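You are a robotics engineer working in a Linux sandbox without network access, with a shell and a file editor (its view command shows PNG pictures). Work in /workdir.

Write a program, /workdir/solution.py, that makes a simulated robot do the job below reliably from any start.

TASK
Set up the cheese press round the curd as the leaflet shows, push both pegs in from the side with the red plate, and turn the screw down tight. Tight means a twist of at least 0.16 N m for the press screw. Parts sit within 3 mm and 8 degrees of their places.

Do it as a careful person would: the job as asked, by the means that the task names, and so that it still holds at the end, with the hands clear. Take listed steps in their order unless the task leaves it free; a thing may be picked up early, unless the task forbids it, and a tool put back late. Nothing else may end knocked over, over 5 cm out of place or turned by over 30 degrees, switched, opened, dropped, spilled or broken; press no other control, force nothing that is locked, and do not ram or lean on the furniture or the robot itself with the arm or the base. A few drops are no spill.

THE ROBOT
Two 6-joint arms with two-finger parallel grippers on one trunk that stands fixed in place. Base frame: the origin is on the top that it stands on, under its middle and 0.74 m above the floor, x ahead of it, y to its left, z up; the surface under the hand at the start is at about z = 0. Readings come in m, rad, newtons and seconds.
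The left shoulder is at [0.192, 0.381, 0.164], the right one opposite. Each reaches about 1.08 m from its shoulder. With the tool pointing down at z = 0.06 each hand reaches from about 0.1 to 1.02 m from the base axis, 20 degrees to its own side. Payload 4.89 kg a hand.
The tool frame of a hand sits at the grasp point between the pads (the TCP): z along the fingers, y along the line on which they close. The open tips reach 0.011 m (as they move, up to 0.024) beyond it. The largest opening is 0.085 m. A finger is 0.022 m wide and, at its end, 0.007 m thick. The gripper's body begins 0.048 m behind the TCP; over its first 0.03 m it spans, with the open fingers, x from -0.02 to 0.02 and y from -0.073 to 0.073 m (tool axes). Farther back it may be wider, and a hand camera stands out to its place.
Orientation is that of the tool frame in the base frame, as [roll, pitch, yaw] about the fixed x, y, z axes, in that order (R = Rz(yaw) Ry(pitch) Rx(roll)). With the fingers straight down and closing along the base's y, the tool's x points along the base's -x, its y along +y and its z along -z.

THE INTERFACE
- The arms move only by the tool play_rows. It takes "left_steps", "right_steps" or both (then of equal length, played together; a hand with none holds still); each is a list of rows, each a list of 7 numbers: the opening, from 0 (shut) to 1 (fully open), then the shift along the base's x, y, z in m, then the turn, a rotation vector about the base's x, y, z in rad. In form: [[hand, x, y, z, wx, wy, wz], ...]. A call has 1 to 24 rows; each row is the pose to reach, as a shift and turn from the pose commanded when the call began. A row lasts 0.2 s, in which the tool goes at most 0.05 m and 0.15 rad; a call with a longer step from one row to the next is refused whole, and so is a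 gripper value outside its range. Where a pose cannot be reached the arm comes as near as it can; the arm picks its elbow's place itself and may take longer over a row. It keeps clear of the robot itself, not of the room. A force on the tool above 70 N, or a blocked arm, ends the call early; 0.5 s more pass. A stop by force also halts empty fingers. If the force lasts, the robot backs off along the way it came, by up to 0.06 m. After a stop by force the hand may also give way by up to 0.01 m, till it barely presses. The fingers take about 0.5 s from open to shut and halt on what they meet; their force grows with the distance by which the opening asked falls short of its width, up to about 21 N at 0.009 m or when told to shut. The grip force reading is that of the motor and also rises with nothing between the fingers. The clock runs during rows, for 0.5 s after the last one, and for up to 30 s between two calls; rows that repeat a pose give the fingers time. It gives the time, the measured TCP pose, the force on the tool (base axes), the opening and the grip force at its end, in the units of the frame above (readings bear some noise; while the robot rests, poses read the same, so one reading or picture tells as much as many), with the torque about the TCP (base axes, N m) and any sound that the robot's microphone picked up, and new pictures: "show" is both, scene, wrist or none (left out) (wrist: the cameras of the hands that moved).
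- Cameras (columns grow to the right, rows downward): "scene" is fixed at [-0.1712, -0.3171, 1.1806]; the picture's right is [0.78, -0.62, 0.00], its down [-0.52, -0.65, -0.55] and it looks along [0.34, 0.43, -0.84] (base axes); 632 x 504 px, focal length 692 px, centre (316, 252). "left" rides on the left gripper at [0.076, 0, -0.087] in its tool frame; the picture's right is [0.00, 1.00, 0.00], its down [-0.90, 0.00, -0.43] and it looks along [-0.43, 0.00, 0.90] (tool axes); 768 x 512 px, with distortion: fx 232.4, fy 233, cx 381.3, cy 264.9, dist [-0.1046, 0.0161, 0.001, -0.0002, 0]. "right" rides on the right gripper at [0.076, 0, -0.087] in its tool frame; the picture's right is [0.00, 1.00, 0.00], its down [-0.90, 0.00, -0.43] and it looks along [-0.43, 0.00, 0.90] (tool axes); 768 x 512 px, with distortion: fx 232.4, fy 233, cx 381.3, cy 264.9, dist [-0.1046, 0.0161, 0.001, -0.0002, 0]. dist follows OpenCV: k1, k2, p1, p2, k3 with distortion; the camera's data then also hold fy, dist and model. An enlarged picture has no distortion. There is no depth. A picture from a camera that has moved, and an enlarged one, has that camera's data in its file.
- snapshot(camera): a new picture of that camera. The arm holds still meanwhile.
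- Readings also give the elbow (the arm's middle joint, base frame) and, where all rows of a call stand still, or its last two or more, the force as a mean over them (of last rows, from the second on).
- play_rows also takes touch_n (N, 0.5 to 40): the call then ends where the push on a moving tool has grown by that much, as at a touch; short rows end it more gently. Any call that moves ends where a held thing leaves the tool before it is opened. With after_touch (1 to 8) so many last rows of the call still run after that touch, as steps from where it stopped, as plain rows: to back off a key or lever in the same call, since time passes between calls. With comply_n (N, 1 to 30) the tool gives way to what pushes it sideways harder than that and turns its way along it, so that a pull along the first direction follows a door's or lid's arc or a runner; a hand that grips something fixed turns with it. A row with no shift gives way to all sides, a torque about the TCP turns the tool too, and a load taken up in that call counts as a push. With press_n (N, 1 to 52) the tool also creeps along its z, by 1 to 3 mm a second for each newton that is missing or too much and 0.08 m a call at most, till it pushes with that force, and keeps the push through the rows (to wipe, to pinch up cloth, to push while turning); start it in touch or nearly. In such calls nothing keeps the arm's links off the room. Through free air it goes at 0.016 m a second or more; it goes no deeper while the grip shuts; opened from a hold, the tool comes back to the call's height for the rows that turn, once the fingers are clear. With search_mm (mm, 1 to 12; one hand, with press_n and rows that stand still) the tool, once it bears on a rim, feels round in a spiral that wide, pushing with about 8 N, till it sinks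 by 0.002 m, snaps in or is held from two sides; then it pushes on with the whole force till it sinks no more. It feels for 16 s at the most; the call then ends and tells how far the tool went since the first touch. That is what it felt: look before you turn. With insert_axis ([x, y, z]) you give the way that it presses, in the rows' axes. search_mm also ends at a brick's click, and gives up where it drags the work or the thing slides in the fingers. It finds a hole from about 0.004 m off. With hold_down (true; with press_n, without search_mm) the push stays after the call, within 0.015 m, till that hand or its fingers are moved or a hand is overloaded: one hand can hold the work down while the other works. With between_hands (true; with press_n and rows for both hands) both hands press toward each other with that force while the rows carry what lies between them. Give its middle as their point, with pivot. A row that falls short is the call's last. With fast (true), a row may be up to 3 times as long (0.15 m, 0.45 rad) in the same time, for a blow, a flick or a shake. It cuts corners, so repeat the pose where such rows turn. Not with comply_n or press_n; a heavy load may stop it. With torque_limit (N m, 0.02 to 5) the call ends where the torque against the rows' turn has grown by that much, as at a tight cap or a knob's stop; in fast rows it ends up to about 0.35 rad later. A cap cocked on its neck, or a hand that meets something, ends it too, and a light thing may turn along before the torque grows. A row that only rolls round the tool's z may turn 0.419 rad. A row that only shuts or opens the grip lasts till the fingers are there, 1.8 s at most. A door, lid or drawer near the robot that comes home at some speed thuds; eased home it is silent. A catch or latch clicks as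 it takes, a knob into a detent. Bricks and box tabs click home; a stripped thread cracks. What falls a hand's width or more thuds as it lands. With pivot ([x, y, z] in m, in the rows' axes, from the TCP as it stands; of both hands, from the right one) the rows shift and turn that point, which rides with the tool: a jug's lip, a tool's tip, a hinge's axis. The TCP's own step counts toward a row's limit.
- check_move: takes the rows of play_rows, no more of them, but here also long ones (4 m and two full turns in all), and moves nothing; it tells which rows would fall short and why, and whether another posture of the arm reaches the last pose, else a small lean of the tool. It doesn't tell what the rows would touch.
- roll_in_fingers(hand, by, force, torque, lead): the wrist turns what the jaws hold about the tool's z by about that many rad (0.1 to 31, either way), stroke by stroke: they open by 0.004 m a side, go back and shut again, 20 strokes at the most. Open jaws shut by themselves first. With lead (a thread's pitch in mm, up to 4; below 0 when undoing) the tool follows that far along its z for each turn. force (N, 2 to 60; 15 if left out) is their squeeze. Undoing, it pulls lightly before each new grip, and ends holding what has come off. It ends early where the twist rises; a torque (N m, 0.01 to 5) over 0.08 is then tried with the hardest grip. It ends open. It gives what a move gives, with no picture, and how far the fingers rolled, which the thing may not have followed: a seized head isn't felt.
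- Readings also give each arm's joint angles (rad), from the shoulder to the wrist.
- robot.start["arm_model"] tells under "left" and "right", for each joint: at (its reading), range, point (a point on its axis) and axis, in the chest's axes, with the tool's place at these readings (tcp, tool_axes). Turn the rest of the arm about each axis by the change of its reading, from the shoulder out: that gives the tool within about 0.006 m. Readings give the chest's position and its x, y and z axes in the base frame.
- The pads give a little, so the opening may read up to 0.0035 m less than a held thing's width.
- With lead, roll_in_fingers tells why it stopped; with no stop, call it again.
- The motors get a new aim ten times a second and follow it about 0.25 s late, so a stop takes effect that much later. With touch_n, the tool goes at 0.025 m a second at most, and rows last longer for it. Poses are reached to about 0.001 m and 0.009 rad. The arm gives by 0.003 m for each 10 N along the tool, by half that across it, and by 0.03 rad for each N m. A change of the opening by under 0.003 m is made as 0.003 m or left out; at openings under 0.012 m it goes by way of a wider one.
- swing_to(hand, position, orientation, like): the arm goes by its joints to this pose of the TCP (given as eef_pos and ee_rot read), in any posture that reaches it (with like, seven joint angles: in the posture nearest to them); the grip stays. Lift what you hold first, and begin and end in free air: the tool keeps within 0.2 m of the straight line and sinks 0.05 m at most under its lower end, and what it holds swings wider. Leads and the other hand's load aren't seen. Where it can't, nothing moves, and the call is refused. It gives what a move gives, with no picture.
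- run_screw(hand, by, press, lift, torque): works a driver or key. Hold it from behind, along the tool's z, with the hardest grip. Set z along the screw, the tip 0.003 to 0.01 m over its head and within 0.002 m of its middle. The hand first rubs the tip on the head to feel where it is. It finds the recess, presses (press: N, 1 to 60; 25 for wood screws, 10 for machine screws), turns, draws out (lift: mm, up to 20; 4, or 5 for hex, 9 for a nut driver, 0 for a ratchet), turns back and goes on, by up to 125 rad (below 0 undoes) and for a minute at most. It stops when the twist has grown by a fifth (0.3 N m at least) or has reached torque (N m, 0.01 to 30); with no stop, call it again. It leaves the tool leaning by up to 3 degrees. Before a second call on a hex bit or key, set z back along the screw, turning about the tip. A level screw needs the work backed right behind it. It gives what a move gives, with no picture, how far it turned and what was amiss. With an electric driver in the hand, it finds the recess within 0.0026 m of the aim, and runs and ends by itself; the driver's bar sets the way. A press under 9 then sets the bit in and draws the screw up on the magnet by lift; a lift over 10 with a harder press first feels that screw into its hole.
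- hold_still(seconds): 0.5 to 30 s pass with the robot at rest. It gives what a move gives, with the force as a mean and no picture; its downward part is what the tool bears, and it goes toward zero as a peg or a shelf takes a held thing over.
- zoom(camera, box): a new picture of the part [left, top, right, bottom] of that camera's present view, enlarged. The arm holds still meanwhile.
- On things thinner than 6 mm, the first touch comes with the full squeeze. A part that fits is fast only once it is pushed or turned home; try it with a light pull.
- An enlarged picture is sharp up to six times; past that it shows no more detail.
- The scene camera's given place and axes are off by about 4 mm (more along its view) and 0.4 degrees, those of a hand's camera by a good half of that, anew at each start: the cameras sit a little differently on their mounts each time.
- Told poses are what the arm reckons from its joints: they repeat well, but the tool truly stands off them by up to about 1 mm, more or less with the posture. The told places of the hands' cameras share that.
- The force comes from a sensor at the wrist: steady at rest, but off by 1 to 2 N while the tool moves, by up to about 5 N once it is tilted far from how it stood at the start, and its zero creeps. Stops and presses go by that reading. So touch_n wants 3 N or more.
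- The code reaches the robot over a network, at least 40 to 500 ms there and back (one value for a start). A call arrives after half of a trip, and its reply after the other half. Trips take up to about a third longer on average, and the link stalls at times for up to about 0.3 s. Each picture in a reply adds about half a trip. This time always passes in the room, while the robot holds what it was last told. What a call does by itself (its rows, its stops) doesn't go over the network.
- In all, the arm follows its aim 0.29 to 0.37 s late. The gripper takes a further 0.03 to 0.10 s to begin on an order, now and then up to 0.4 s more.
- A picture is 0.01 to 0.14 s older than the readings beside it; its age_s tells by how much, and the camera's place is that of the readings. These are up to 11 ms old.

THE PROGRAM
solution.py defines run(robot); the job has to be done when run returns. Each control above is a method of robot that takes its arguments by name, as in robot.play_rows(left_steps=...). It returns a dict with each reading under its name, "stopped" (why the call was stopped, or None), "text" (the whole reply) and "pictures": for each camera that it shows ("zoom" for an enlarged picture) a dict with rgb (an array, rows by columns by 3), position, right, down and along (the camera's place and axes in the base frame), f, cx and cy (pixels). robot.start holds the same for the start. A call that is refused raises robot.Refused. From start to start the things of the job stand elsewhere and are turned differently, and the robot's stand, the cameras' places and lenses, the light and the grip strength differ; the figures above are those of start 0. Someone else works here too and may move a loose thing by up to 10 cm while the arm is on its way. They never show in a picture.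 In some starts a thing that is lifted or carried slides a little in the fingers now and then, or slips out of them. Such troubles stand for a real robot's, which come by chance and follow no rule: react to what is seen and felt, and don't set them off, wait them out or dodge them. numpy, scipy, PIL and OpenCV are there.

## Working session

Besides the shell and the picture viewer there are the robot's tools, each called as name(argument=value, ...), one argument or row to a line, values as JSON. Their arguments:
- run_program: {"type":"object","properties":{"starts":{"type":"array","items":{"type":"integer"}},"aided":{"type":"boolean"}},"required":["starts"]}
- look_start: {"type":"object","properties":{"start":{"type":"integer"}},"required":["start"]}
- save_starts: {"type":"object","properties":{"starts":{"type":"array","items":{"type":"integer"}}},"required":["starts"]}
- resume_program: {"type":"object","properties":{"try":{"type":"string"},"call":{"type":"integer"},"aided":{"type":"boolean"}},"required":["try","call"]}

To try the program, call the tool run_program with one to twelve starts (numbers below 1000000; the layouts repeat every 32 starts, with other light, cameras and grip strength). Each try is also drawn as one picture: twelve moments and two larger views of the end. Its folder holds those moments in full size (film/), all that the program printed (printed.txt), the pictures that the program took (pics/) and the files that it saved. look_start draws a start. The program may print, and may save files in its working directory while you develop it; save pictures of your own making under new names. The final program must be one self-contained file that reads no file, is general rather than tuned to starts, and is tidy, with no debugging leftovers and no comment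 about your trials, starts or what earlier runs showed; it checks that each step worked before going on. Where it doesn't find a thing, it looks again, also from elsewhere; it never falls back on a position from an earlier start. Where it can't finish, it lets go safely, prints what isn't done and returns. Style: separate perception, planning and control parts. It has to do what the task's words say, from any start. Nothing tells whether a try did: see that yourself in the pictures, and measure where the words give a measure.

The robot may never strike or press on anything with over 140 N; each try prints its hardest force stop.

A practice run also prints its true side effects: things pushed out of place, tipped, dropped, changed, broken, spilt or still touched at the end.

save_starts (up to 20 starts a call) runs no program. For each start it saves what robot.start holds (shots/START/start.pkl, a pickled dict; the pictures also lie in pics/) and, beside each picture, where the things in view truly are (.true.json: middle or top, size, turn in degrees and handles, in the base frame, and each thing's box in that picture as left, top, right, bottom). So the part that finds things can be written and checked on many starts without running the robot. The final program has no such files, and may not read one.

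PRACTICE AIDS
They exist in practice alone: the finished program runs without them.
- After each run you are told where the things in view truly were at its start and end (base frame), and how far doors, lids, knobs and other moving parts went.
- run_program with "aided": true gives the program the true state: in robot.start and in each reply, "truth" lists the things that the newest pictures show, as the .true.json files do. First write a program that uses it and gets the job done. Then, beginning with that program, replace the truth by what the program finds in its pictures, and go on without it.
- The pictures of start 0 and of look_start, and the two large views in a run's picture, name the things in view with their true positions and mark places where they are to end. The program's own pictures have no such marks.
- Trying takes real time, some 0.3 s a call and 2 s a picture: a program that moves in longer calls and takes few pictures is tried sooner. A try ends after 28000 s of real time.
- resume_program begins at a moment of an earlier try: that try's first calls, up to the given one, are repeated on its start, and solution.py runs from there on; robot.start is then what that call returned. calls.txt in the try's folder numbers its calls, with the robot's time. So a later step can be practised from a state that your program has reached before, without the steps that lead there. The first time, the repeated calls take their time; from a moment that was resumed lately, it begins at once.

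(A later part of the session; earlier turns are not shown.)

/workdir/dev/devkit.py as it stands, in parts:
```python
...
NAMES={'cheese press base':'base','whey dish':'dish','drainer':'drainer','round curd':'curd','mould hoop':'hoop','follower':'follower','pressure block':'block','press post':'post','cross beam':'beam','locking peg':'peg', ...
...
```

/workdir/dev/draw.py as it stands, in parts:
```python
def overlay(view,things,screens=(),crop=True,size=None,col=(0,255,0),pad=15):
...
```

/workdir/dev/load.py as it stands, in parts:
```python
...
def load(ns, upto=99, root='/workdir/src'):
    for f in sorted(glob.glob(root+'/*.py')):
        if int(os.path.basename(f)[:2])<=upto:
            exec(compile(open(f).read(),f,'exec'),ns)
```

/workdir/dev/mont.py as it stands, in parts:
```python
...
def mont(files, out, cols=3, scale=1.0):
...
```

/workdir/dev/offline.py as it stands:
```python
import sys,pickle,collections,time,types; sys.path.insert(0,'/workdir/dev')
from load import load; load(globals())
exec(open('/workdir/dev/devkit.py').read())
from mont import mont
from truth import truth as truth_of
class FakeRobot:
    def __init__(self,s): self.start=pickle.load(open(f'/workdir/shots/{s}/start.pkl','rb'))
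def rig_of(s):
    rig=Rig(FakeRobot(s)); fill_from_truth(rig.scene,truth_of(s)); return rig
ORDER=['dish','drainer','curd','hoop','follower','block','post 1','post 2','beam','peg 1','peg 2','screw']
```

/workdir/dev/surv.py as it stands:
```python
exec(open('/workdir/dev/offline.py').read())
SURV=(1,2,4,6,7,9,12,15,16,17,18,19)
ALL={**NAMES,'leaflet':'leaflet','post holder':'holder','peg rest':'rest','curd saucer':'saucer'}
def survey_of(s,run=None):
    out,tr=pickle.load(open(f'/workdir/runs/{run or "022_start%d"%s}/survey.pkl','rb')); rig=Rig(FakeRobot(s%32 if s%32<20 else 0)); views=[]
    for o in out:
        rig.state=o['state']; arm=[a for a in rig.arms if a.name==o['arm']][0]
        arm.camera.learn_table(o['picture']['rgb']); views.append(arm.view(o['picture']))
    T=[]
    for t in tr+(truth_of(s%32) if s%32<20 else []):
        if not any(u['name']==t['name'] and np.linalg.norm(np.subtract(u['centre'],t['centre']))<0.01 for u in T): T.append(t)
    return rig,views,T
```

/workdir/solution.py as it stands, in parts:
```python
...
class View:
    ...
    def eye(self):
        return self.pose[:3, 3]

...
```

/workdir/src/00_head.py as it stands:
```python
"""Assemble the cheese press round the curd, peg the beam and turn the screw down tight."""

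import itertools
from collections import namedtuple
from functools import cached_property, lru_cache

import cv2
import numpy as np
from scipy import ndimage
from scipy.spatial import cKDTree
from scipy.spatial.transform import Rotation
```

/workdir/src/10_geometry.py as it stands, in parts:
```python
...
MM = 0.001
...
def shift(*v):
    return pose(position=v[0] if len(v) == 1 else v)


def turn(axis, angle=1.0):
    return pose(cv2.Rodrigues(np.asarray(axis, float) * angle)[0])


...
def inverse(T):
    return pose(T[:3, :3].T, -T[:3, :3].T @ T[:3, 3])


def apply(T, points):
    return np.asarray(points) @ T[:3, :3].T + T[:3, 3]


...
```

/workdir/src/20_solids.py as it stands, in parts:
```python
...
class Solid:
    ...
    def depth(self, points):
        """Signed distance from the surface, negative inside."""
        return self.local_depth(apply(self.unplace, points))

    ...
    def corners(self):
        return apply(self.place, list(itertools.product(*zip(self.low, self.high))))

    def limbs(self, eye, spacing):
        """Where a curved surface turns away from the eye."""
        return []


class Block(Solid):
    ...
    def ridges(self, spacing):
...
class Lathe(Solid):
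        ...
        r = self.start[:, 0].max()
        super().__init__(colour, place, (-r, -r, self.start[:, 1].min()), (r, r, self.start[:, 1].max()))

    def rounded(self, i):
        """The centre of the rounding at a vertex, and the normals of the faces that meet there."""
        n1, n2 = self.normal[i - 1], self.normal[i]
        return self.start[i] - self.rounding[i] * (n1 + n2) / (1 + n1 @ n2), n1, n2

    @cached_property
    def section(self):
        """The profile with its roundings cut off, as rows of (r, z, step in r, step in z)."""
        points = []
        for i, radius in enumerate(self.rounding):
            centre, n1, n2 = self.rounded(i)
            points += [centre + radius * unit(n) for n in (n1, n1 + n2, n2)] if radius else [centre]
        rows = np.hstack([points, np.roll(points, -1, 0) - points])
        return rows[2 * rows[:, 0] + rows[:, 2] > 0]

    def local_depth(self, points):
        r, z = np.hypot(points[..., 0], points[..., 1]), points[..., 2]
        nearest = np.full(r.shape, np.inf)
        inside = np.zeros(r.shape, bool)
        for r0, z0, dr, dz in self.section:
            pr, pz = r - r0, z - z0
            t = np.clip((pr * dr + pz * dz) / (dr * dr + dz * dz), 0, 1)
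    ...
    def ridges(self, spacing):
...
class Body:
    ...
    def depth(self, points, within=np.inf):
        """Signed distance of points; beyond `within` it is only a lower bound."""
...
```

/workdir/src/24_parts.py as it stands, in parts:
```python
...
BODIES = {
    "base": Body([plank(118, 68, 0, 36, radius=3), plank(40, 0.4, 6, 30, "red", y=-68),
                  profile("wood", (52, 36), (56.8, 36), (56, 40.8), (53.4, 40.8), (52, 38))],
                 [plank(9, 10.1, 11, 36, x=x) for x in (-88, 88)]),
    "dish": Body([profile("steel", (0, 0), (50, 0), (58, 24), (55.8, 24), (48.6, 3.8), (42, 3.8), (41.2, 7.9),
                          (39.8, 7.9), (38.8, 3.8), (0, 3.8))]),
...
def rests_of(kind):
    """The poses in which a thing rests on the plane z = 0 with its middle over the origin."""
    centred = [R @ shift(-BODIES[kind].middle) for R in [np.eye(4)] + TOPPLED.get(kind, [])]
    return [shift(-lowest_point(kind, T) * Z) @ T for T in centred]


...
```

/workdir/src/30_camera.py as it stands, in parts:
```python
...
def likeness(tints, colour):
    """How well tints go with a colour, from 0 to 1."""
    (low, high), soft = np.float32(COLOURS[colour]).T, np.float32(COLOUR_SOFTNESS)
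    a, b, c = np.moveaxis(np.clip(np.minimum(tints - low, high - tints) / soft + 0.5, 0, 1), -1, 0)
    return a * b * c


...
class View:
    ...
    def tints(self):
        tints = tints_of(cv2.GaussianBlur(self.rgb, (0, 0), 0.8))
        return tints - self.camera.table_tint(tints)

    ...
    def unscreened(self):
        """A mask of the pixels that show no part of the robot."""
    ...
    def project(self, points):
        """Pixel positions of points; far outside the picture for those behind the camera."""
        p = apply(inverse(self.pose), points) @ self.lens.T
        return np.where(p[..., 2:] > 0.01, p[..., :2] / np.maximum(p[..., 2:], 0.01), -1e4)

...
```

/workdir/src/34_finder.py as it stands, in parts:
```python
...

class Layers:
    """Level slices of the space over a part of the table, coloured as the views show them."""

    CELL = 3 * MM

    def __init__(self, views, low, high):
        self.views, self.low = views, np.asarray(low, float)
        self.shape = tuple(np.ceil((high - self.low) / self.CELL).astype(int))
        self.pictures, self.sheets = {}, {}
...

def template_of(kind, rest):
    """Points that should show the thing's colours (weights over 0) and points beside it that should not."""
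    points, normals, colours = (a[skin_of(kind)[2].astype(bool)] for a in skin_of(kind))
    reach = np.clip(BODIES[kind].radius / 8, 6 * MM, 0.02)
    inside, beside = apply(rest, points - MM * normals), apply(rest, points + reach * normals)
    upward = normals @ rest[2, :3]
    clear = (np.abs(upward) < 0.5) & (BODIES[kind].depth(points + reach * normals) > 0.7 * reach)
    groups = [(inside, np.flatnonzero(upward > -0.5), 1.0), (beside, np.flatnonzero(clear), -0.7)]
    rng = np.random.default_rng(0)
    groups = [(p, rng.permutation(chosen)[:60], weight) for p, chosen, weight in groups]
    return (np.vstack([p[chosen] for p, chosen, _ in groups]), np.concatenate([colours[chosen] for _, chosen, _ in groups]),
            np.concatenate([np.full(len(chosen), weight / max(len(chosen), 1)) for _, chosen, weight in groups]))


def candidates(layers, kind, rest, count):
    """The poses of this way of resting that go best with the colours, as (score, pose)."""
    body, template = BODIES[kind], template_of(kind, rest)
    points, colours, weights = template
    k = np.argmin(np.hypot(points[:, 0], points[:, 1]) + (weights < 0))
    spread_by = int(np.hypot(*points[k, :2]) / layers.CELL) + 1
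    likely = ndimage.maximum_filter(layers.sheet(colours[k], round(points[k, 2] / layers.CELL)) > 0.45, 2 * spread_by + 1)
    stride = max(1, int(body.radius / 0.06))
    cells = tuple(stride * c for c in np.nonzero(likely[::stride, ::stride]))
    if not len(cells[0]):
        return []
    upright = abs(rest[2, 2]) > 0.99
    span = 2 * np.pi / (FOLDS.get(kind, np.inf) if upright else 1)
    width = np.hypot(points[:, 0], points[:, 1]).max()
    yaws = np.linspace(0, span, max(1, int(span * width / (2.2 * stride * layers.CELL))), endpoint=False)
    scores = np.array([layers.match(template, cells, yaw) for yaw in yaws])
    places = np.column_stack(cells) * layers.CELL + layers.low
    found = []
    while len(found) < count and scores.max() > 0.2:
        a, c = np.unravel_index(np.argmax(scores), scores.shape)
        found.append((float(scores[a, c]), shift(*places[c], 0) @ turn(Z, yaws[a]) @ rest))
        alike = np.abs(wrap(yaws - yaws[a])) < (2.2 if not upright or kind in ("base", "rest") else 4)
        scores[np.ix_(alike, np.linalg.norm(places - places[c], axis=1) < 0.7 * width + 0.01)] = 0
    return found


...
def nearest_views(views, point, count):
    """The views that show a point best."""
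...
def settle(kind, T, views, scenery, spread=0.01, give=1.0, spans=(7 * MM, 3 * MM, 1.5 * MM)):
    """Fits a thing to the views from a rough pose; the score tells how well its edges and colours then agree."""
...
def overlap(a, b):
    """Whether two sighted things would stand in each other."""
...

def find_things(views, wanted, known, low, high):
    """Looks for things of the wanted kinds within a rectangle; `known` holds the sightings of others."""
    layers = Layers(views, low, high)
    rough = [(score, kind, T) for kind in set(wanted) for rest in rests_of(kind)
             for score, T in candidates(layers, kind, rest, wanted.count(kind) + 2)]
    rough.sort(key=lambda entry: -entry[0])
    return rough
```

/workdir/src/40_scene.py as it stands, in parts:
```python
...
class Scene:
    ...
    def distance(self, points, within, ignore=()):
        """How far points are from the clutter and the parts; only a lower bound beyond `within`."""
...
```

```bash
cd /workdir && cat dev/expkit.py dev/exp7.py dev/truth.py; ls runs shots | head -80
```

```text
SAVED=[]
def keep(v,name,things=()):
    n=len(SAVED); SAVED.append(pack(v,name=name,corr=v.camera.correction.copy(),things=[(k,T) for k,T in things]))
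    pickle.dump(SAVED[-1],open(f'view{n:03d}.pkl','wb'))
    try: cv2.imwrite(f'ov{n:03d}_{name}.png',overlay(v,[(BODIES[k],T) for k,T in things],crop=False) if things else v.rgb[...,::-1])
    except Exception as e: print('ov',e)
def corners(body,T): return apply(T,np.array(list(itertools.product(*zip(body.low,body.high)))))
def park(arm):
    k=arm.kinematics
    p=k.to_polar(arm.joints)
    if p[0]<-0.6 and p[2]>0.3: return
    for pan in (-1.0,-1.4,-0.7):
        q=k.from_polar(np.array([[pan,0.33,0.42,0,0,0]]))[0]
        if travel(arm,k.forward(q)): return
    print('cannot park',arm.name)
def viewpoint(target,dist,tilt,az,yaw,pitch=0.33):
    d=np.array([np.cos(az)*np.sin(tilt),np.sin(az)*np.sin(tilt),np.cos(tilt)])
    return frame(target+dist*d,-d,[np.cos(yaw),np.sin(yaw),0])@turn(X,-pitch)@inverse(CAMERA_MOUNT)
def resting(thing,xy=0.01):
    spin=0.2 if thing.kind in('base','post','beam','peg','screw') else 1e-4
    return Guess(thing.body,thing.T,[xy,xy,0.7*MM,0.004,0.004,spin],pivot=shift(*thing.middle[:2],thing.T[2,3]))
PADS=Body([Block((-0.011,0.04255,-0.027),(0.011,0.04915,0.0104),place=turn(Z,a)) for a in (0,np.pi)],spacing=1.5*MM)
def calibrate(rig,arm):
    S=rig.scene; base=S['base']; park(arm.other); vs=[]
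    head=np.arctan2(*(base.middle-arm.kinematics.base)[1::-1])
    for dist,tilt,az,yaw in ((0.27,0.05,0,-1.57+1.5),(0.3,0.55,-1.6,-1.57),(0.27,0.05,0,-1.57-1.5),(0.3,0.55,1.6,-1.57)):
        if travel(arm,viewpoint(base.middle,dist,tilt,az+head,yaw+head)):
            vs.append(arm.look(corners(base.body,base.T),0.005))
            if len(vs) in (1,2): vs.append(arm.look(corners(PADS,arm.tool),0.003)); vs[-1].screens=[]
            if len(vs)==2: pass
    pads=Guess(PADS,np.eye(4),[0.4*MM,0.1*MM,0.5*MM,0.002,0.002,0.002],pivot=np.eye(4),carrier=arm.name)
    g=resting(base); fit_edges([g,pads],vs,S.scenery([base]),spans=(6*MM,3*MM,1.5*MM,MM,0.6*MM),cameras=[arm.camera]); base.T=g.T
    print('cal',arm.name,len(vs),'sup %.2f %.2f'%(g.support,pads.support),fmt(g.T),np.round(arm.camera.correction[:3,3]*1000,2),np.round(rotvec_between(np.eye(4),arm.camera.correction)*1000,2),np.round(pads.moved*1000,2))
def st(arm,tag):
    s=arm.rig.state
    print(f"[{arm.rig.robot.n} {s['clock']:.1f}] {tag}: stop={s['stopped'] and s['stopped'][:90]} gap={arm.gap*1000:.1f} gf={s[arm.name+'_grasp_force']} F={s[arm.name+'_force']} M={s[arm.name+'_moment']} pos={np.round(arm.tool[:3,3]*1000,1)}",*[l for l in s['text'].split('\n') if not l.startswith(('left','right','chest','clock','truth','stopped'))][:3])
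def tr(rig,name):
    r=rig.robot.snapshot(camera=rig.active.name); return [(t['centre'],t['yaw'],t['tilt']) for t in r.get('truth',[]) if NAMES.get(t['name'])==name.split()[0]]
def reseed(rig,things):
    for th in things:
        c=[t for t in rig.robot.truth if NAMES.get(t['name'])==th.kind]
        if not c or th.T is None: continue
        t=min(c,key=lambda t:np.linalg.norm(t['centre']-th.middle)); d=t['centre']-th.middle
        if 0.005<np.linalg.norm(d[:2])<0.12 and abs(d[2])<0.01:
            print('  RESEED',th.name,np.round(d,3)); th.T=truth_pose(t)
def observe(arm,thing,tag):
    S=arm.rig.scene; v=arm.look(corners(thing.body,thing.T),0.008); reseed(arm.rig,[thing]); g=resting(thing)
    fit_edges([g],[v],S.scenery([thing])); print('  see',thing.name,'sup %.2f'%g.support,'moved',np.round(g.moved*1000,1)); thing.T=g.T
    keep(v,tag,[(thing.kind,g.T)]); return v
def held_guess(arm,k=1.0):
    return Guess(arm.load.thing.body,arm.load.T,np.array([2*MM,0.5*MM,1*MM,0.008,0.04,0.02])*k,pivot=shift(0,0,0.01),carrier=arm.name)
def inhand(arm,tag,targets=(),k=1.0,extra=None):
    S=arm.rig.scene; t=arm.load.thing; pts=[corners(t.body,arm.tool@arm.load.T)]+[corners(x.body,x.T) for x in targets]
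    v=arm.look(np.vstack(pts) if extra is None else extra,0.004); reseed(arm.rig,targets); g=held_guess(arm,k); gs=[resting(x,0.003) for x in targets]
    fit_edges([g]+gs,[v],S.scenery([t]+list(targets)),spans=(4*MM,2*MM,MM))
    print('  held',t.name,'sup %.2f'%g.support,'moved',np.round(g.moved*1000,1),*[f"| {x.name} {h.support:.2f} {np.round(h.moved*1000,1)}" for x,h in zip(targets,gs)])
    arm.load=Load(t,g.T)
    for x,h in zip(targets,gs): x.T=h.T
    keep(v,tag,[(t.kind,arm.tool@g.T)]+[(x.kind,x.T) for x in targets])
def pick(rig,thing,P):
    arm=P.arm; rig.active=arm; park(arm.other); G=P.grasp
    rel=inverse(thing.T)@P.tool
    arm.opening=G.gap; arm.grip(G.gap)
    assert travel(arm,P.tool@shift(0,0,-STANDOFF)),'no route'
    observe(arm,thing,thing.kind+'_pre')
    if distance(thing.T@rel,P.tool)>0.005:
        P=P._replace(tool=best_pick(arm,thing,G)[1]); rel=inverse(thing.T)@P.tool; travel(arm,P.tool@shift(0,0,-STANDOFF)); observe(arm,thing,thing.kind+'_pre')
    arm.go(thing.T@rel@shift(0,0,-0.03),0.4); observe(arm,thing,thing.kind+'_near')
    arm.go(thing.T@rel,0.3,touch_n=6); st(arm,'at grasp')
    T=inverse(arm.tool)@thing.T
    arm.grip(G.opening); st(arm,'shut')
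    if thing.kind=='curd': arm.grip(G.opening); arm.grip(G.opening); st(arm,'shut')
    arm.load=Load(thing,T); thing.T=None
    arm.go(shift(0,0,0.06)@arm.aim,0.4); st(arm,'lifted')
    inhand(arm,thing.kind+'_held')
def aim_for(arm,place,sym,back):
    return shift(-back*place.way)@place.T@sym@inverse(arm.load.T)
def release(arm,play,back=STANDOFF):
    t=arm.load.thing; t.T=arm.tool@arm.load.T; arm.load=None
    arm.grip(min(arm.gap+2*play,FULL_GAP)); st(arm,'opened'); arm.go(arm.aim@shift(0,0,-back),0.3)
def carry(rig,arm,targets,width):
    S=rig.scene; thing=arm.load.thing; place=place_of(S,thing)
    c,goal=best_place(arm,arm.load,width,place)
    if goal is None: print('NO PLACE'); goal=place.T
    sym=inverse(place.T)@goal
    assert travel(arm,aim_for(arm,place,sym,place.entry+0.02),0.7),'no route'
    inhand(arm,thing.kind+'_over',targets); place=place_of(S,thing)
    arm.go(aim_for(arm,place,sym,place.entry),0.3)
    inhand(arm,thing.kind+'_low',targets,0.5); place=place_of(S,thing)
    return place,sym
def off(arm,place,sym): 
    E=inverse(place.T@sym)@arm.tool@arm.load.T
    return f"off {np.round(E[:3,3]*1000,2)} rot {np.round(rotvec_between(np.eye(4),E)*1000,1)}"
def stack(rig,name,targets):
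    S=rig.scene; thing=S[name]; P=plan_transfer(rig.arms if not hasattr(rig,'only') else [rig.only],thing,place_of(S,thing))[0]; arm=P.arm
    print('==',name,arm.name,'%.2f'%P.cost); pick(rig,thing,P)
    place,sym=carry(rig,arm,[S[t] for t in targets],P.grasp.width)
    arm.go(aim_for(arm,place,sym,place.entry-0.003),0.3); print('  ',off(arm,place,sym))
    arm.go(aim_for(arm,place,sym,-0.012),0.1,touch_n=4); st(arm,'down'); print('  ',off(arm,place,sym))
    release(arm,place.play); observe(arm,thing,thing.kind+'_set'); print('   truth',tr(rig,name),'goal',np.round(apply(place.T,thing.body.middle),4))
POLAR=[(0.85,0.27,0.0),(0.5,0.38,0.1),(0.15,0.44,0.15),(0.15,0.2,0.0),(-0.45,0.4,0.15),(-0.75,0.17,0.0),(-1.35,0.24,0.0)]
def run(robot):
    rig=Rig(robot); fill_from_truth(rig.scene,[t for t in robot.start['truth'] if t['tilt']<45]); out=[]; truth={}
    arms=sorted(rig.arms,key=lambda a:-a.joints[0])
    for arm in arms:
        park(arm.other); k=arm.kinematics
        for pan,far,pitch in POLAR:
            T=k.forward(k.from_polar(np.array([[pan,far,0.42,0,0,pan]]))[0])@turn(Y,pitch)
            if not travel(arm,T): print('skip',arm.name,pan); continue
            r=robot.zoom(camera=arm.name,box=[96,0,672,384]); p=r['pictures']['zoom']
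            for t in r['truth']: truth[(t['name'],tuple(t['centre']))]=t
            out.append(dict(arm=arm.name,picture=p,state={k:v for k,v in rig.state.items() if k not in('pictures','truth')}))
    pickle.dump((out,list(truth.values())),open('survey.pkl','wb'))
import json,pickle
def truth(s):
    T={}
    for c in ('scene','left','right'):
        for t in json.load(open(f'/workdir/shots/{s}/pics/000_{c}.true.json'))['things']:
            T[(t['name'],tuple(t['centre']))]=t
    return list(T.values())
if __name__=='__main__':
  import collections
  D=collections.defaultdict(list)
  for s in range(20):
    for t in truth(s): D[t['name']].append((s,t))
  for n,l in D.items():
    print(n, set(tuple(t['size']) for s,t in l))
    print('   '+' | '.join(f"{s}: {t['centre'][0]:.2f},{t['centre'][1]:.2f} {t['yaw']:.0f}"+(f" T{t['tilt']}" if t['tilt'] not in (0,13,77,78) or (t['tilt']==0 and n in('press screw','locking peg')) else '') for s,t in l))
runs:
002_start0
003_start13
004_start2
005_start2
006_start13
007_start18
008_start14
009_start14
010_start14
011_start14
012_start14
013_start14
014_start14
015_start14
016_start14
017_start14
018_start14
019_start14
020_start9
021_start15
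021_start9
022_start1
022_start12
022_start15
022_start16
022_start17
022_start18
022_start19
022_start2
022_start4
022_start6
022_start7
022_start9

shots:
0
1
10
11
12
13
14
15
16
17
18
19
2
3
4
5
6
7
8
9
```

View /workdir/start0/pics/000_scene.png

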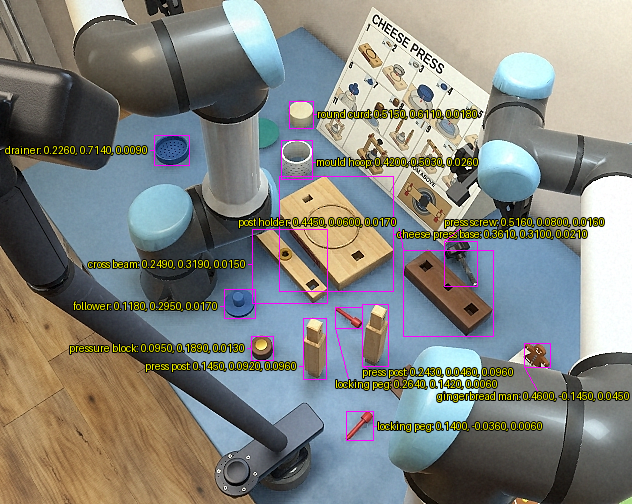

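```bash
cd /workdir && python dev/truth.py | cut -c1-700
```

```text
cheese press base {(0.236, 0.136, 0.041)}
   0: 0.36,0.31 -93 | 1: 0.38,0.03 15 | 2: 0.35,0.01 91 | 3: 0.36,0.31 -88 | 4: 0.35,0.02 -98 | 5: 0.41,-0.10 -76 | 6: 0.34,0.01 -91 | 7: 0.37,0.02 -87 | 8: 0.34,-0.07 -88 | 9: 0.37,0.01 98 | 10: 0.38,0.02 -59 | 11: 0.38,0.01 -87 | 12: 0.38,-0.05 -98 | 13: 0.35,0.12 -90 | 14: 0.34,0.23 -87 | 15: 0.34,-0.08 -92 | 16: 0.34,0.01 -90 | 17: 0.36,-0.08 -89 | 18: 0.34,0.12 -93 | 19: 0.35,0.23 -160
press post {(0.028, 0.03, 0.191)}
   0: 0.24,0.05 -158 | 0: 0.14,0.09 -155 | 1: 0.32,-0.12 -19 | 1: 0.27,-0.25 -39 | 2: 0.18,-0.18 175 | 2: 0.59,-0.24 13 | 3: 0.08,-0.07 -154 | 3: 0.48,0.37 -69 | 4: 0.10,-0.24 -154 T90 | 4: 0.59,-0.24 164 | 5: 0.27,-0.29 -3 | 5: 0.29,-0.37 148 | 6: 0.30,-0.17 -4 | 6: 0.14,-0.20 -24 | 7: 0.38,-0.25 0 | 7: 0.48,-0.07 132 | 8: 0.33,-0.47 142 | 8: 0.40,-0.47 11 | 9: 0.37,-0.33 55 | 9: 0.16,-0.14 -44 T82 | 10: 0.19,-0.20 113 | 10: 0.38,-0.24 -109 | 11: 0.60,-0.20 55 | 11: 0.52,-0.25 -2 | 12: 0.09,-0.11 8 | 12: 0.23,-0.17 51 T90 | 13: 0.28,-0.11 83 | 13: 0.18,-0.07 81 | 14: 0.47,0.16 36 | 14: 0.36,0.04 -63 | 15: 0.47,-0.04 -122 | 15: 0.34,-0.37 177 | 16: 0.45,-0.06 -111 | 16: 0.29,-0.21 65 T88 | 1
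locking peg {(0.016, 0.061, 0.016)}
   0: 0.26,0.14 11 | 0: 0.14,-0.04 98 | 1: 0.40,-0.11 -137 | 1: 0.53,-0.38 -99 | 2: 0.32,-0.35 -2 | 2: 0.25,-0.20 58 | 3: 0.56,-0.04 -53 | 3: 0.21,0.15 -59 | 4: 0.56,-0.31 -15 | 5: 0.35,-0.29 -54 | 5: 0.13,-0.32 -118 T12 | 6: 0.35,-0.21 16 T6 | 6: 0.35,-0.38 121 | 7: 0.17,-0.22 -151 | 7: 0.32,-0.25 56 | 8: 0.21,-0.22 2 | 8: 0.35,-0.39 -64 | 9: 0.27,-0.14 -7 T79 | 9: 0.37,-0.26 -48 | 10: 0.35,-0.34 -30 | 10: 0.20,-0.29 -88 | 11: 0.33,-0.17 30 | 12: 0.54,-0.32 103 | 12: 0.24,-0.12 -179 T17 | 13: 0.16,0.03 36 | 13: 0.64,-0.21 -63 | 14: 0.34,-0.14 83 | 14: 0.55,-0.17 -63 | 15: 0.15,-0.55 -151 | 15: 0.31,-0.26 -50 | 16: 0.39,-0.37 -120 | 16: 0.24,-0.24 -46 | 17: 0.28,-0.32 -94 | 17: 0.27,-0.36 -6
whey dish {(0.114, 0.114, 0.024)}
   0: 0.19,0.53 19 | 1: 0.24,0.23 -92 | 2: 0.14,0.27 128 | 3: 0.26,0.54 -87 | 4: 0.09,0.20 116 | 5: 0.20,0.11 130 | 6: 0.14,0.22 101 | 7: 0.29,0.23 -90 | 8: 0.26,0.20 44 | 9: 0.06,0.14 176 | 10: 0.17,0.23 -171 | 11: 0.23,0.27 82 | 12: 0.26,0.21 -84 | 13: 0.08,0.26 5 | 14: 0.25,0.42 -89 | 15: 0.33,0.14 -91 | 16: 0.27,0.23 -3 | 17: 0.24,0.13 -95 | 18: 0.25,0.32 -93 | 19: 0.25,0.45 -56
drainer {(0.076, 0.076, 0.018)}
   0: 0.23,0.71 7 | 1: 0.22,0.34 94 | 2: 0.32,0.47 -74 | 3: 0.14,0.68 -149 | 4: 0.26,0.38 35 | 5: 0.12,0.27 72 | 6: 0.25,0.36 104 | 7: 0.16,0.25 -145 | 8: 0.12,-0.07 84 | 9: 0.26,0.44 68 | 10: 0.20,0.35 -82 | 11: 0.21,0.45 161 | 12: 0.28,0.39 -116 | 13: 0.22,0.32 62 | 14: 0.28,0.57 68 | 15: 0.33,0.28 -49 | 16: 0.23,0.36 167 | 17: 0.28,0.28 109 | 18: 0.28,0.47 -88 | 19: 0.12,0.62 -98
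round curd {(0.056, 0.056, 0.036)}
   0: 0.52,0.61 -93 | 1: 0.31,0.35 -177 | 2: 0.27,0.36 87 | 3: 0.32,0.67 -103 | 4: 0.24,0.26 140 | 5: 0.32,0.30 -81 | 6: 0.39,0.43 -180 | 7: 0.44,0.21 53 | 8: 0.56,0.25 53 | 9: 0.29,0.31 54 | 10: 0.53,0.32 -18 | 11: 0.37,0.25 173 | 12: 0.46,0.23 -69 | 13: 0.58,0.46 128 | 14: 0.55,0.59 -52 | 15: 0.48,0.28 120 T7 | 16: 0.56,0.37 -115 | 17: 0.55,0.23 142 | 18: 0.34,0.60 -58 | 19: 0.40,0.64 44
mould hoop {(0.066, 0.066, 0.052)}
   0: 0.42,0.50 135 | 1: 0.38,0.19 -150 | 2: 0.43,0.23 36 | 3: 0.39,0.51 113 | 4: 0.11,-0.03 129 | 5: 0.44,0.11 -111 | 6: 0.38,0.23 29 | 7: 0.30,0.46 136 | 8: 0.31,0.38 -74 | 9: 0.42,0.23 -81 | 10: 0.31,0.26 91 | 11: 0.45,0.20 -12 | 12: 0.43,0.13 -4 | 13: 0.39,0.32 0 | 14: 0.45,0.41 99 | 15: 0.47,0.08 -6 | 16: 0.45,0.20 102 | 17: 0.45,0.33 -90 | 18: 0.37,0.31 -84 | 19: 0.41,0.43 -26
follower {(0.059, 0.059, 0.033)}
   0: 0.12,0.29 111 | 1: 0.12,-0.18 -117 | 2: 0.35,-0.17 -59 | 3: 0.15,0.27 77 | 4: 0.29,-0.17 112 | 5: 0.25,-0.19 13 | 6: 0.17,-0.35 94 | 7: 0.34,-0.16 17 | 8: 0.13,-0.18 -95 | 9: 0.28,-0.19 159 | 10: 0.21,-0.13 -100 | 11: 0.12,-0.11 -76 | 12: 0.04,-0.30 -3 | 13: 0.18,0.15 163 | 14: 0.27,0.04 97 | 15: 0.14,-0.22 -5 | 16: 0.19,-0.16 -12 | 17: 0.14,-0.28 -57 | 18: 0.13,0.13 59 | 19: 0.29,0.05 43
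pressure block {(0.04, 0.04, 0.026)}
   0: 0.10,0.19 -154 | 1: 0.18,-0.37 -91 | 2: 0.25,-0.26 96 | 3: 0.33,0.09 -179 | 4: 0.27,-0.25 43 | 5: 0.57,-0.38 -171 | 6: 0.46,-0.11 -80 | 7: 0.44,-0.37 154 | 8: 0.23,-0.29 77 | 9: 0.17,-0.21 -20 | 10: 0.56,-0.23 116 | 11: 0.35,-0.27 120 | 12: 0.23,-0.04 119 | 13: 0.19,-0.16 103 | 14: 0.13,0.03 142 | 15: 0.12,-0.11 106 | 16: 0.32,-0.13 -97 | 17: 0.61,-0.30 80 | 18: 0.31,-0.11 -93 | 19: 0.14,-0.02 -118
cross beam {(0.224, 0.036, 0.029)}
   0: 0.25,0.32 -90 | 1: 0.16,0.02 -106 | 2: 0.18,0.02 -100 | 3: 0.24,0.33 -86 | 4: 0.23,0.01 -90 | 5: 0.12,-0.11 100 | 6: 0.14,0.01 -66 | 7: 0.24,-0.07 86 | 8: 0.24,-0.01 -90 | 9: 0.22,0.03 -94 | 10: 0.10,-0.03 78 | 11: 0.23,0.02 -70 | 12: 0.16,0.10 -92 | 13: 0.25,0.07 -90 | 14: 0.12,0.17 44 | 15: 0.23,-0.09 -90 | 17: 0.22,-0.09 -100 | 18: 0.22,0.09 -87 | 19: 0.16,0.18 91
press screw {(0.052, 0.045, 0.088)}
   0: 0.52,0.08 165 | 1: 0.36,-0.30 150 | 2: 0.41,-0.34 -146 | 3: 0.25,0.07 -95 | 4: 0.35,-0.37 -162 | 5: 0.57,-0.48 -171 | 6: 0.47,0.09 72 | 7: 0.04,-0.18 -81 | 8: 0.58,-0.38 144 | 9: 0.39,-0.17 -12 | 10: 0.35,-0.17 89 | 11: 0.24,-0.25 168 | 12: 0.17,-0.18 5 | 13: 0.47,0.13 113 | 14: 0.29,-0.04 -82 | 15: 0.22,-0.32 -5 | 16: 0.38,-0.18 176 | 17: 0.41,-0.28 -40 T0 | 18: 0.46,0.03 -179 | 19: 0.35,-0.07 164
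post holder {(0.176, 0.064, 0.034)}
   0: 0.45,0.06 -90 | 2: 0.45,-0.24 -90 | 3: 0.45,0.06 -90 | 4: 0.45,-0.24 -90 | 6: 0.45,-0.24 -90 | 7: 0.45,-0.24 -90 | 9: 0.45,-0.23 -83 | 10: 0.45,-0.24 -90 | 13: 0.45,-0.14 -90 | 14: 0.45,-0.04 -90 | 16: 0.45,-0.24 -90 | 17: 0.45,-0.34 -90 | 18: 0.45,-0.14 -90 | 19: 0.45,-0.04 -90
gingerbread man {(0.054, 0.007, 0.078)}
   0: 0.46,-0.14 -90 | 1: 0.46,-0.45 -90 | 2: 0.46,-0.45 -90 | 3: 0.46,-0.14 -90 | 4: 0.46,-0.45 -90 | 5: 0.46,-0.55 -90 | 6: 0.46,-0.45 -90 | 7: 0.46,-0.45 -90 | 8: 0.46,-0.55 -90 | 9: 0.46,-0.45 -90 | 10: 0.46,-0.45 -90 | 11: 0.46,-0.45 -90 | 12: 0.46,-0.49 -90 | 16: 0.46,-0.45 -90 | 17: 0.46,-0.55 -90
yellow lollipop {(0.021, 0.021, 0.061)}
   0: 0.35,-0.16 -90 | 3: 0.35,-0.16 -90 | 4: 0.35,-0.46 -90 | 5: 0.35,-0.56 -90 | 8: 0.35,-0.56 -90 | 15: 0.35,-0.56 -90
leaflet {(0.42, 0.193, 0.265)}
   1: 0.63,0.06 -90 | 2: 0.61,0.03 -89 | 4: 0.60,0.08 -84 | 6: 0.62,0.05 -89 | 7: 0.63,0.07 -90 | 8: 0.60,-0.08 -89 | 9: 0.62,0.08 -89 | 10: 0.62,0.06 -90 | 11: 0.62,0.06 -90 | 12: 0.62,0.01 -90 | 13: 0.62,0.15 -90 | 14: 0.61,0.28 -89 | 15: 0.62,-0.04 -90 | 16: 0.62,0.05 -90 | 17: 0.62,-0.04 -90 | 18: 0.62,0.17 -89 | 19: 0.61,0.29 -93
door gable {(0.147, 0.007, 0.105)}
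   1: 0.47,-0.57 -90 | 5: 0.47,-0.68 -90 | 11: 0.47,-0.57 -90 | 12: 0.47,-0.62 -90
curd saucer {(0.091, 0.091, 0.008)}
   11: 0.41,0.34 -90 | 13: 0.41,0.43 -90 | 14: 0.41,0.54 -90 | 16: 0.41,0.34 -90 | 18: 0.41,0.43 -90 | 19: 0.41,0.54 -90
red lollipop {(0.021, 0.021, 0.061)}
   15: 0.27,-0.53 -90
```

```bash
cd /workdir && python - <<'EOF'
import re
s=open('src/34_finder.py').read()
head,rest=s.split('class Layers:')
rest='class Layers:'+rest
new_layers='''def silhouette(view, sighting, grow=2):
    """A mask of the pixels that a thing covers, grown a little."""
    mask = np.zeros(view.size[::-1], np.float32)
    for solid in BODIES[sighting.kind].solids:
        pixels = view.project(apply(sighting.T, solid.hull))
        pixels = np.round(pixels[pixels[:, 0] > -1e4]).astype(np.int32)
        if solid.colour and len(pixels):
            cv2.fillConvexPoly(mask, cv2.convexHull(pixels), 1)
    return cv2.dilate(mask, np.ones((2 * grow + 1, 2 * grow + 1)))


def unexplained(view, known):
    """A mask of the pixels that show neither the robot nor a known thing in its own colours."""
    mask = view.unscreened.copy()
    for sighting in known:
        covered = silhouette(view, sighting) > 0
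        colours = {solid.colour for solid in BODIES[sighting.kind].solids if solid.colour}
        mask[covered] *= 1 - np.max([likeness(view.tints[covered], colour) for colour in colours], 0)
    return mask


class Layers:
    """Level slices of the space over a part of the table, coloured as the unmasked parts of views show them."""

    def __init__(self, views, masks, low, high, cell=3 * MM):
        self.views, self.masks, self.low, self.cell = views, masks, np.asarray(low, float), cell
        self.shape = tuple(np.round((high - self.low) / cell).astype(int))
        self.pictures, self.sheets = {None: masks}, {}

    def summed(self, pictures, z):
        """One picture for each view, laid on the level z and added up."""
        cells = np.array([[0, self.cell, self.low[0]], [self.cell, 0, self.low[1]], [0, 0, z], [0, 0, 1]])
        return sum(cv2.warpPerspective(picture, view.lens @ inverse(view.pose)[:3] @ cells, self.shape[::-1],
                                       flags=cv2.INTER_LINEAR | cv2.WARP_INVERSE_MAP)
                   for view, picture in zip(self.views, pictures))

    def sheet(self, colour, level):
        """For each cell of a level: the share of the views that show this colour there (None: their number)."""
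        if colour not in self.pictures:
            self.pictures[colour] = [mask * likeness(view.tints, colour) for view, mask in zip(self.views, self.masks)]
        if (colour, level) not in self.sheets:
            total = self.summed(self.pictures[colour], level * self.cell)
            self.sheets[colour, level] = (total / (self.sheet(None, level) + 0.2) if colour else total).astype(np.float16)
        return self.sheets[colour, level]

    def match(self, template, cells, yaw):
        """How well a template fits with its middle over each of the cells."""
        points, colours, weights = template
        steps = np.round(apply(turn(Z, yaw), points) / self.cell).astype(int)
        score = np.zeros(len(cells[0]), np.float32)
        for (i, j, level), colour, weight in zip(steps, colours, weights):
            flat = (cells[0] + i) * self.shape[1] + cells[1] + j
            score += np.float32(weight) * self.sheet(colour, level).take(flat, mode="clip")
        return score


'''
rest=new_layers+rest[rest.index('def template_of'):]
rest=rest.replace('layers.CELL','layers.cell')
rest=rest.replace('''    clear = (np.abs(upward) < 0.5) & (BODIES[kind].depth(points + reach * normals) > 0.7 * reach)
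''','''    clear = (np.abs(upward) < 0.45) & (BODIES[kind].depth(points + reach * normals) > 0.7 * reach)
''')
rest=rest[:rest.index('def find_things')]+'''def find_things(views, wanted, known, low, high):
    """Looks for things of the wanted kinds within a rectangle; `known` holds the sightings of others."""
    found = []
    for least_size in (0.1, 0.0, 0.0):
        missing = Counter(wanted) - Counter(sighting.kind for sighting in found)
        kinds = [kind for kind in missing if BODIES[kind].radius > least_size]
        layers = Layers(views, [unexplained(view, known + found) for view in views], low, high)
        scenery = [(BODIES[sighting.kind], sighting.T) for sighting in known + found]
        fitted = []
        for kind in kinds:
            rough = sorted((entry for rest in rests_of(kind) for entry in candidates(layers, kind, rest, missing[kind] + 2)),
                           key=lambda entry: -entry[0])
            for score, T in rough[:2 * missing[kind] + 2]:
                if score > 0.55 * rough[min(missing[kind], len(rough)) - 1][0]:
                    fitted.append(settle(kind, T, nearest_views(views, apply(T, BODIES[kind].middle), 5), scenery))
                    LOG.append((least_size, score, fitted[-1]))
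        for sighting in sorted(fitted, key=lambda sighting: -sighting.score):
            if sighting.score > 0.5 and missing[sighting.kind] and not any(overlap(sighting, other) for other in known + found):
                found.append(sighting)
                missing[sighting.kind] -= 1
    return found
'''
open('src/34_finder.py','w').write(head+rest)
s=open('src/00_head.py').read().replace('from collections import namedtuple','from collections import Counter, namedtuple')
open('src/00_head.py','w').write(s)
s=open('src/20_solids.py').read()
s=s.replace('''    def limbs(self, eye, spacing):
        """Where a curved surface turns away from the eye."""
        return []
''','''    @cached_property
    def hull(self):
        """Points whose convex hull is about that of the solid."""
        return np.vstack([self.ridges(0.008).point, self.corners() if isinstance(self, Block) else np.zeros((0, 3))])

    def limbs(self, eye, spacing):
        """Where a curved surface turns away from the eye."""
        return []
''')
open('src/20_solids.py','w').write(s)
EOF
cat > dev/t.py <<'EOF'
exec(open('/workdir/dev/surv.py').read())
W=[ALL[n] for n in ALL]+['post','peg','leaflet']
for s in map(int,sys.argv[1:]):
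    LOG=[]
    rig,views,tr=survey_of(s); t0=time.time()
    found=find_things(views,W,[],np.array([-0.08,-1.0]),np.array([0.74,0.85])); print('==',s,'%.0f s'%(time.time()-t0),len(LOG))
    def err(x): return min([np.linalg.norm(apply(x.T,BODIES[x.kind].middle)-t['centre']) for t in tr if ALL.get(t['name'])==x.kind]+[0.999])*1000
    print('  found',*[f"{x.kind} {x.score:.2f}/{err(x):.0f}" for x in found])
    print('  missing',Counter(W)-Counter(x.kind for x in found))
    print('  false',*[f"{x.kind} {sc:.2f}>{x.score:.2f}/{err(x):.0f}" for r,sc,x in LOG if err(x)>12 and x.score>0.33])
    print('  weak',*[f"{x.kind} {sc:.2f}>{x.score:.2f}/{err(x):.0f}" for r,sc,x in LOG if err(x)<12 and not any(y.kind==x.kind and distance(y.T@shift(BODIES[x.kind].middle),x.T@shift(BODIES[x.kind].middle))<0.02 for y in found)])
    pickle.dump([tuple(x) for x in found],open(f'/workdir/viz/found{s}.pkl','wb'))
EOF
export OMP_NUM_THREADS=1; (python dev/t.py 9 17 4 > /tmp/a.txt 2>&1 &  python dev/t.py 1 15 16 > /tmp/b.txt 2>&1; wait); cat /tmp/a.txt /tmp/b.txt
```

```text
== 9 64 s 71
  found base 0.70/3 leaflet 0.68/9 hoop 0.92/3 peg 0.91/3 peg 0.89/2 curd 0.84/4 holder 0.78/4 dish 0.77/4 saucer 0.76/999 screw 0.75/3 follower 0.72/3 post 0.67/3 block 0.67/2 rest 0.66/3 drainer 0.63/4
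  missing Counter({'post': 1, 'beam': 1, 'leaflet': 1})
  false beam 0.68>0.38/35 beam 0.65>0.34/161 hoop 0.41>0.37/351 follower 0.40>0.38/624 block 0.51>0.44/318 block 0.50>0.48/287 block 0.49>0.52/297 post 0.71>0.37/160 post 0.70>0.41/192 post 0.69>0.38/192 beam 0.68>0.38/35 beam 0.65>0.34/161 peg 0.48>0.44/203 screw 0.43>0.39/310 screw 0.41>0.36/332 rest 0.49>0.46/210 saucer 0.82>0.76/999 post 0.70>0.37/182 post 0.70>0.41/192 post 0.70>0.38/192 post 0.68>0.35/190 beam 0.66>0.37/12 beam 0.65>0.38/30
  weak beam 0.73>0.39/5 beam 0.71>0.41/3 beam 0.73>0.39/5 beam 0.71>0.41/3 beam 0.67>0.40/5
== 17 46 s 71
  found base 0.77/4 beam 0.74/4 peg 0.95/4 hoop 0.95/4 peg 0.94/4 curd 0.89/4 dish 0.88/5 post 0.84/4 saucer 0.84/999 follower 0.74/5 drainer 0.72/5 holder 0.72/3 rest 0.69/4 screw 0.68/3
  missing Counter({'leaflet': 2, 'block': 1, 'post': 1})
  false beam 0.59>0.55/195 leaflet 0.47>0.37/163 curd 0.42>0.49/314 hoop 0.41>0.48/276 follower 0.45>0.60/581 block 0.56>0.37/705 block 0.50>0.53/191 block 0.50>0.49/217 peg 0.45>0.42/173 screw 0.32>0.34/593 screw 0.28>0.39/587 leaflet 0.47>0.37/163 rest 0.45>0.44/209 saucer 0.90>0.84/999 block 0.56>0.37/705 block 0.46>0.39/531 block 0.41>0.33/454 leaflet 0.44>0.38/159
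  weak
== 4 54 s 69
  found leaflet 0.75/3 base 0.68/0 peg 0.85/2 saucer 0.84/999 holder 0.84/3 curd 0.84/4 block 0.80/3 drainer 0.78/4 screw 0.74/3 dish 0.73/3 hoop 0.72/2 peg 0.72/1 rest 0.72/2 follower 0.71/2 beam 0.60/2 post 0.55/2 post 0.69/2
  missing Counter({'leaflet': 1})
  false beam 0.69>0.34/271 curd 0.49>0.43/344 hoop 0.43>0.38/519 hoop 0.40>0.43/938 follower 0.43>0.51/548 follower 0.39>0.45/534 block 0.53>0.49/170 block 0.51>0.47/74 block 0.50>0.40/208 post 0.76>0.41/268 post 0.76>0.43/300 beam 0.69>0.34/271 screw 0.48>0.46/493 screw 0.48>0.60/601 screw 0.39>0.36/631 holder 0.48>0.35/83 rest 0.47>0.46/211 saucer 0.83>0.84/999
  weak
== 1 45 s 64
  found beam 0.89/3 base 0.82/2 peg 0.96/4 peg 0.95/3 hoop 0.91/3 dish 0.88/2 curd 0.88/2 saucer 0.84/999 drainer 0.83/2 holder 0.83/3 follower 0.83/2 screw 0.70/3 rest 0.68/3 post 0.67/3 block 0.66/3
  missing Counter({'leaflet': 2, 'post': 1})
  false beam 0.57>0.62/212 hoop 0.42>0.39/642 hoop 0.42>0.45/176 follower 0.49>0.60/527 block 0.51>0.47/247 block 0.50>0.40/282 block 0.49>0.48/343 holder 0.47>0.36/82 rest 0.47>0.46/210 saucer 0.81>0.84/999
  weak post 0.60>0.48/2 post 0.60>0.36/4
== 15 54 s 69
  found base 0.67/3 peg 0.94/3 peg 0.91/3 post 0.80/3 holder 0.78/2 curd 0.76/4 screw 0.73/2 dish 0.71/3 hoop 0.69/3 saucer 0.66/999 drainer 0.63/5 beam 0.62/3 follower 0.62/1 block 0.57/2 rest 0.53/3
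  missing Counter({'leaflet': 2, 'post': 1})
  false beam 0.59>0.48/162 dish 0.38>0.34/956 curd 0.49>0.38/326 curd 0.46>0.37/326 hoop 0.39>0.35/999 follower 0.47>0.60/534 follower 0.46>0.58/538 follower 0.45>0.56/542 block 0.51>0.55/455 block 0.51>0.48/428 block 0.50>0.47/377 post 0.66>0.42/262 post 0.65>0.39/257 post 0.63>0.38/257 post 0.62>0.35/262 holder 0.46>0.33/85 rest 0.49>0.45/209 saucer 0.76>0.66/999
  weak post 0.58>0.44/2 post 0.58>0.44/2
== 16 45 s 65
  found base 0.73/6 beam 0.65/7 peg 0.93/4 peg 0.86/4 post 0.84/2 holder 0.80/2 dish 0.80/7 saucer 0.79/6 hoop 0.79/5 block 0.73/3 screw 0.71/3 drainer 0.69/7 curd 0.69/4 rest 0.66/4 follower 0.57/4
  missing Counter({'leaflet': 2, 'post': 1})
  false beam 0.61>0.57/250 hoop 0.41>0.45/109 hoop 0.40>0.42/999 follower 0.43>0.53/521 follower 0.39>0.57/522 follower 0.39>0.48/510 block 0.59>0.33/390 block 0.52>0.48/208 block 0.51>0.35/389 peg 0.51>0.43/135 peg 0.49>0.39/246 peg 0.48>0.48/211 holder 0.45>0.35/83 rest 0.47>0.47/210
  weak
```

```bash
cd /workdir && cat > dev/t2.py <<'EOF'
exec(open('/workdir/dev/surv.py').read())
s=int(sys.argv[1]); rig,views,tr=survey_of(s)
found=[Sighting(*x) for x in pickle.load(open(f'/workdir/viz/found{s}.pkl','rb'))]
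ims=[overlay(v,[(BODIES[x.kind],x.T) for x in found],crop=False) for v in views]
mont([ims[i] for i in map(int,sys.argv[2:])],'/workdir/viz/a.png',3,0.85)
print(len(views),[ (t['name'],t['centre'],t['size']) for t in tr if t['name'] not in NAMES])
EOF
python dev/t2.py 15 1 2 4 5 9 11
```

```text
Traceback (most recent call last):
  File "/workdir/dev/t2.py", line 6, in <module>
    print(len(views),[ (t['name'],t['centre'],t['size']) for t in tr if t['name'] not in NAMES])
                                              ~^^^^^^^^
KeyError: 'size'
```

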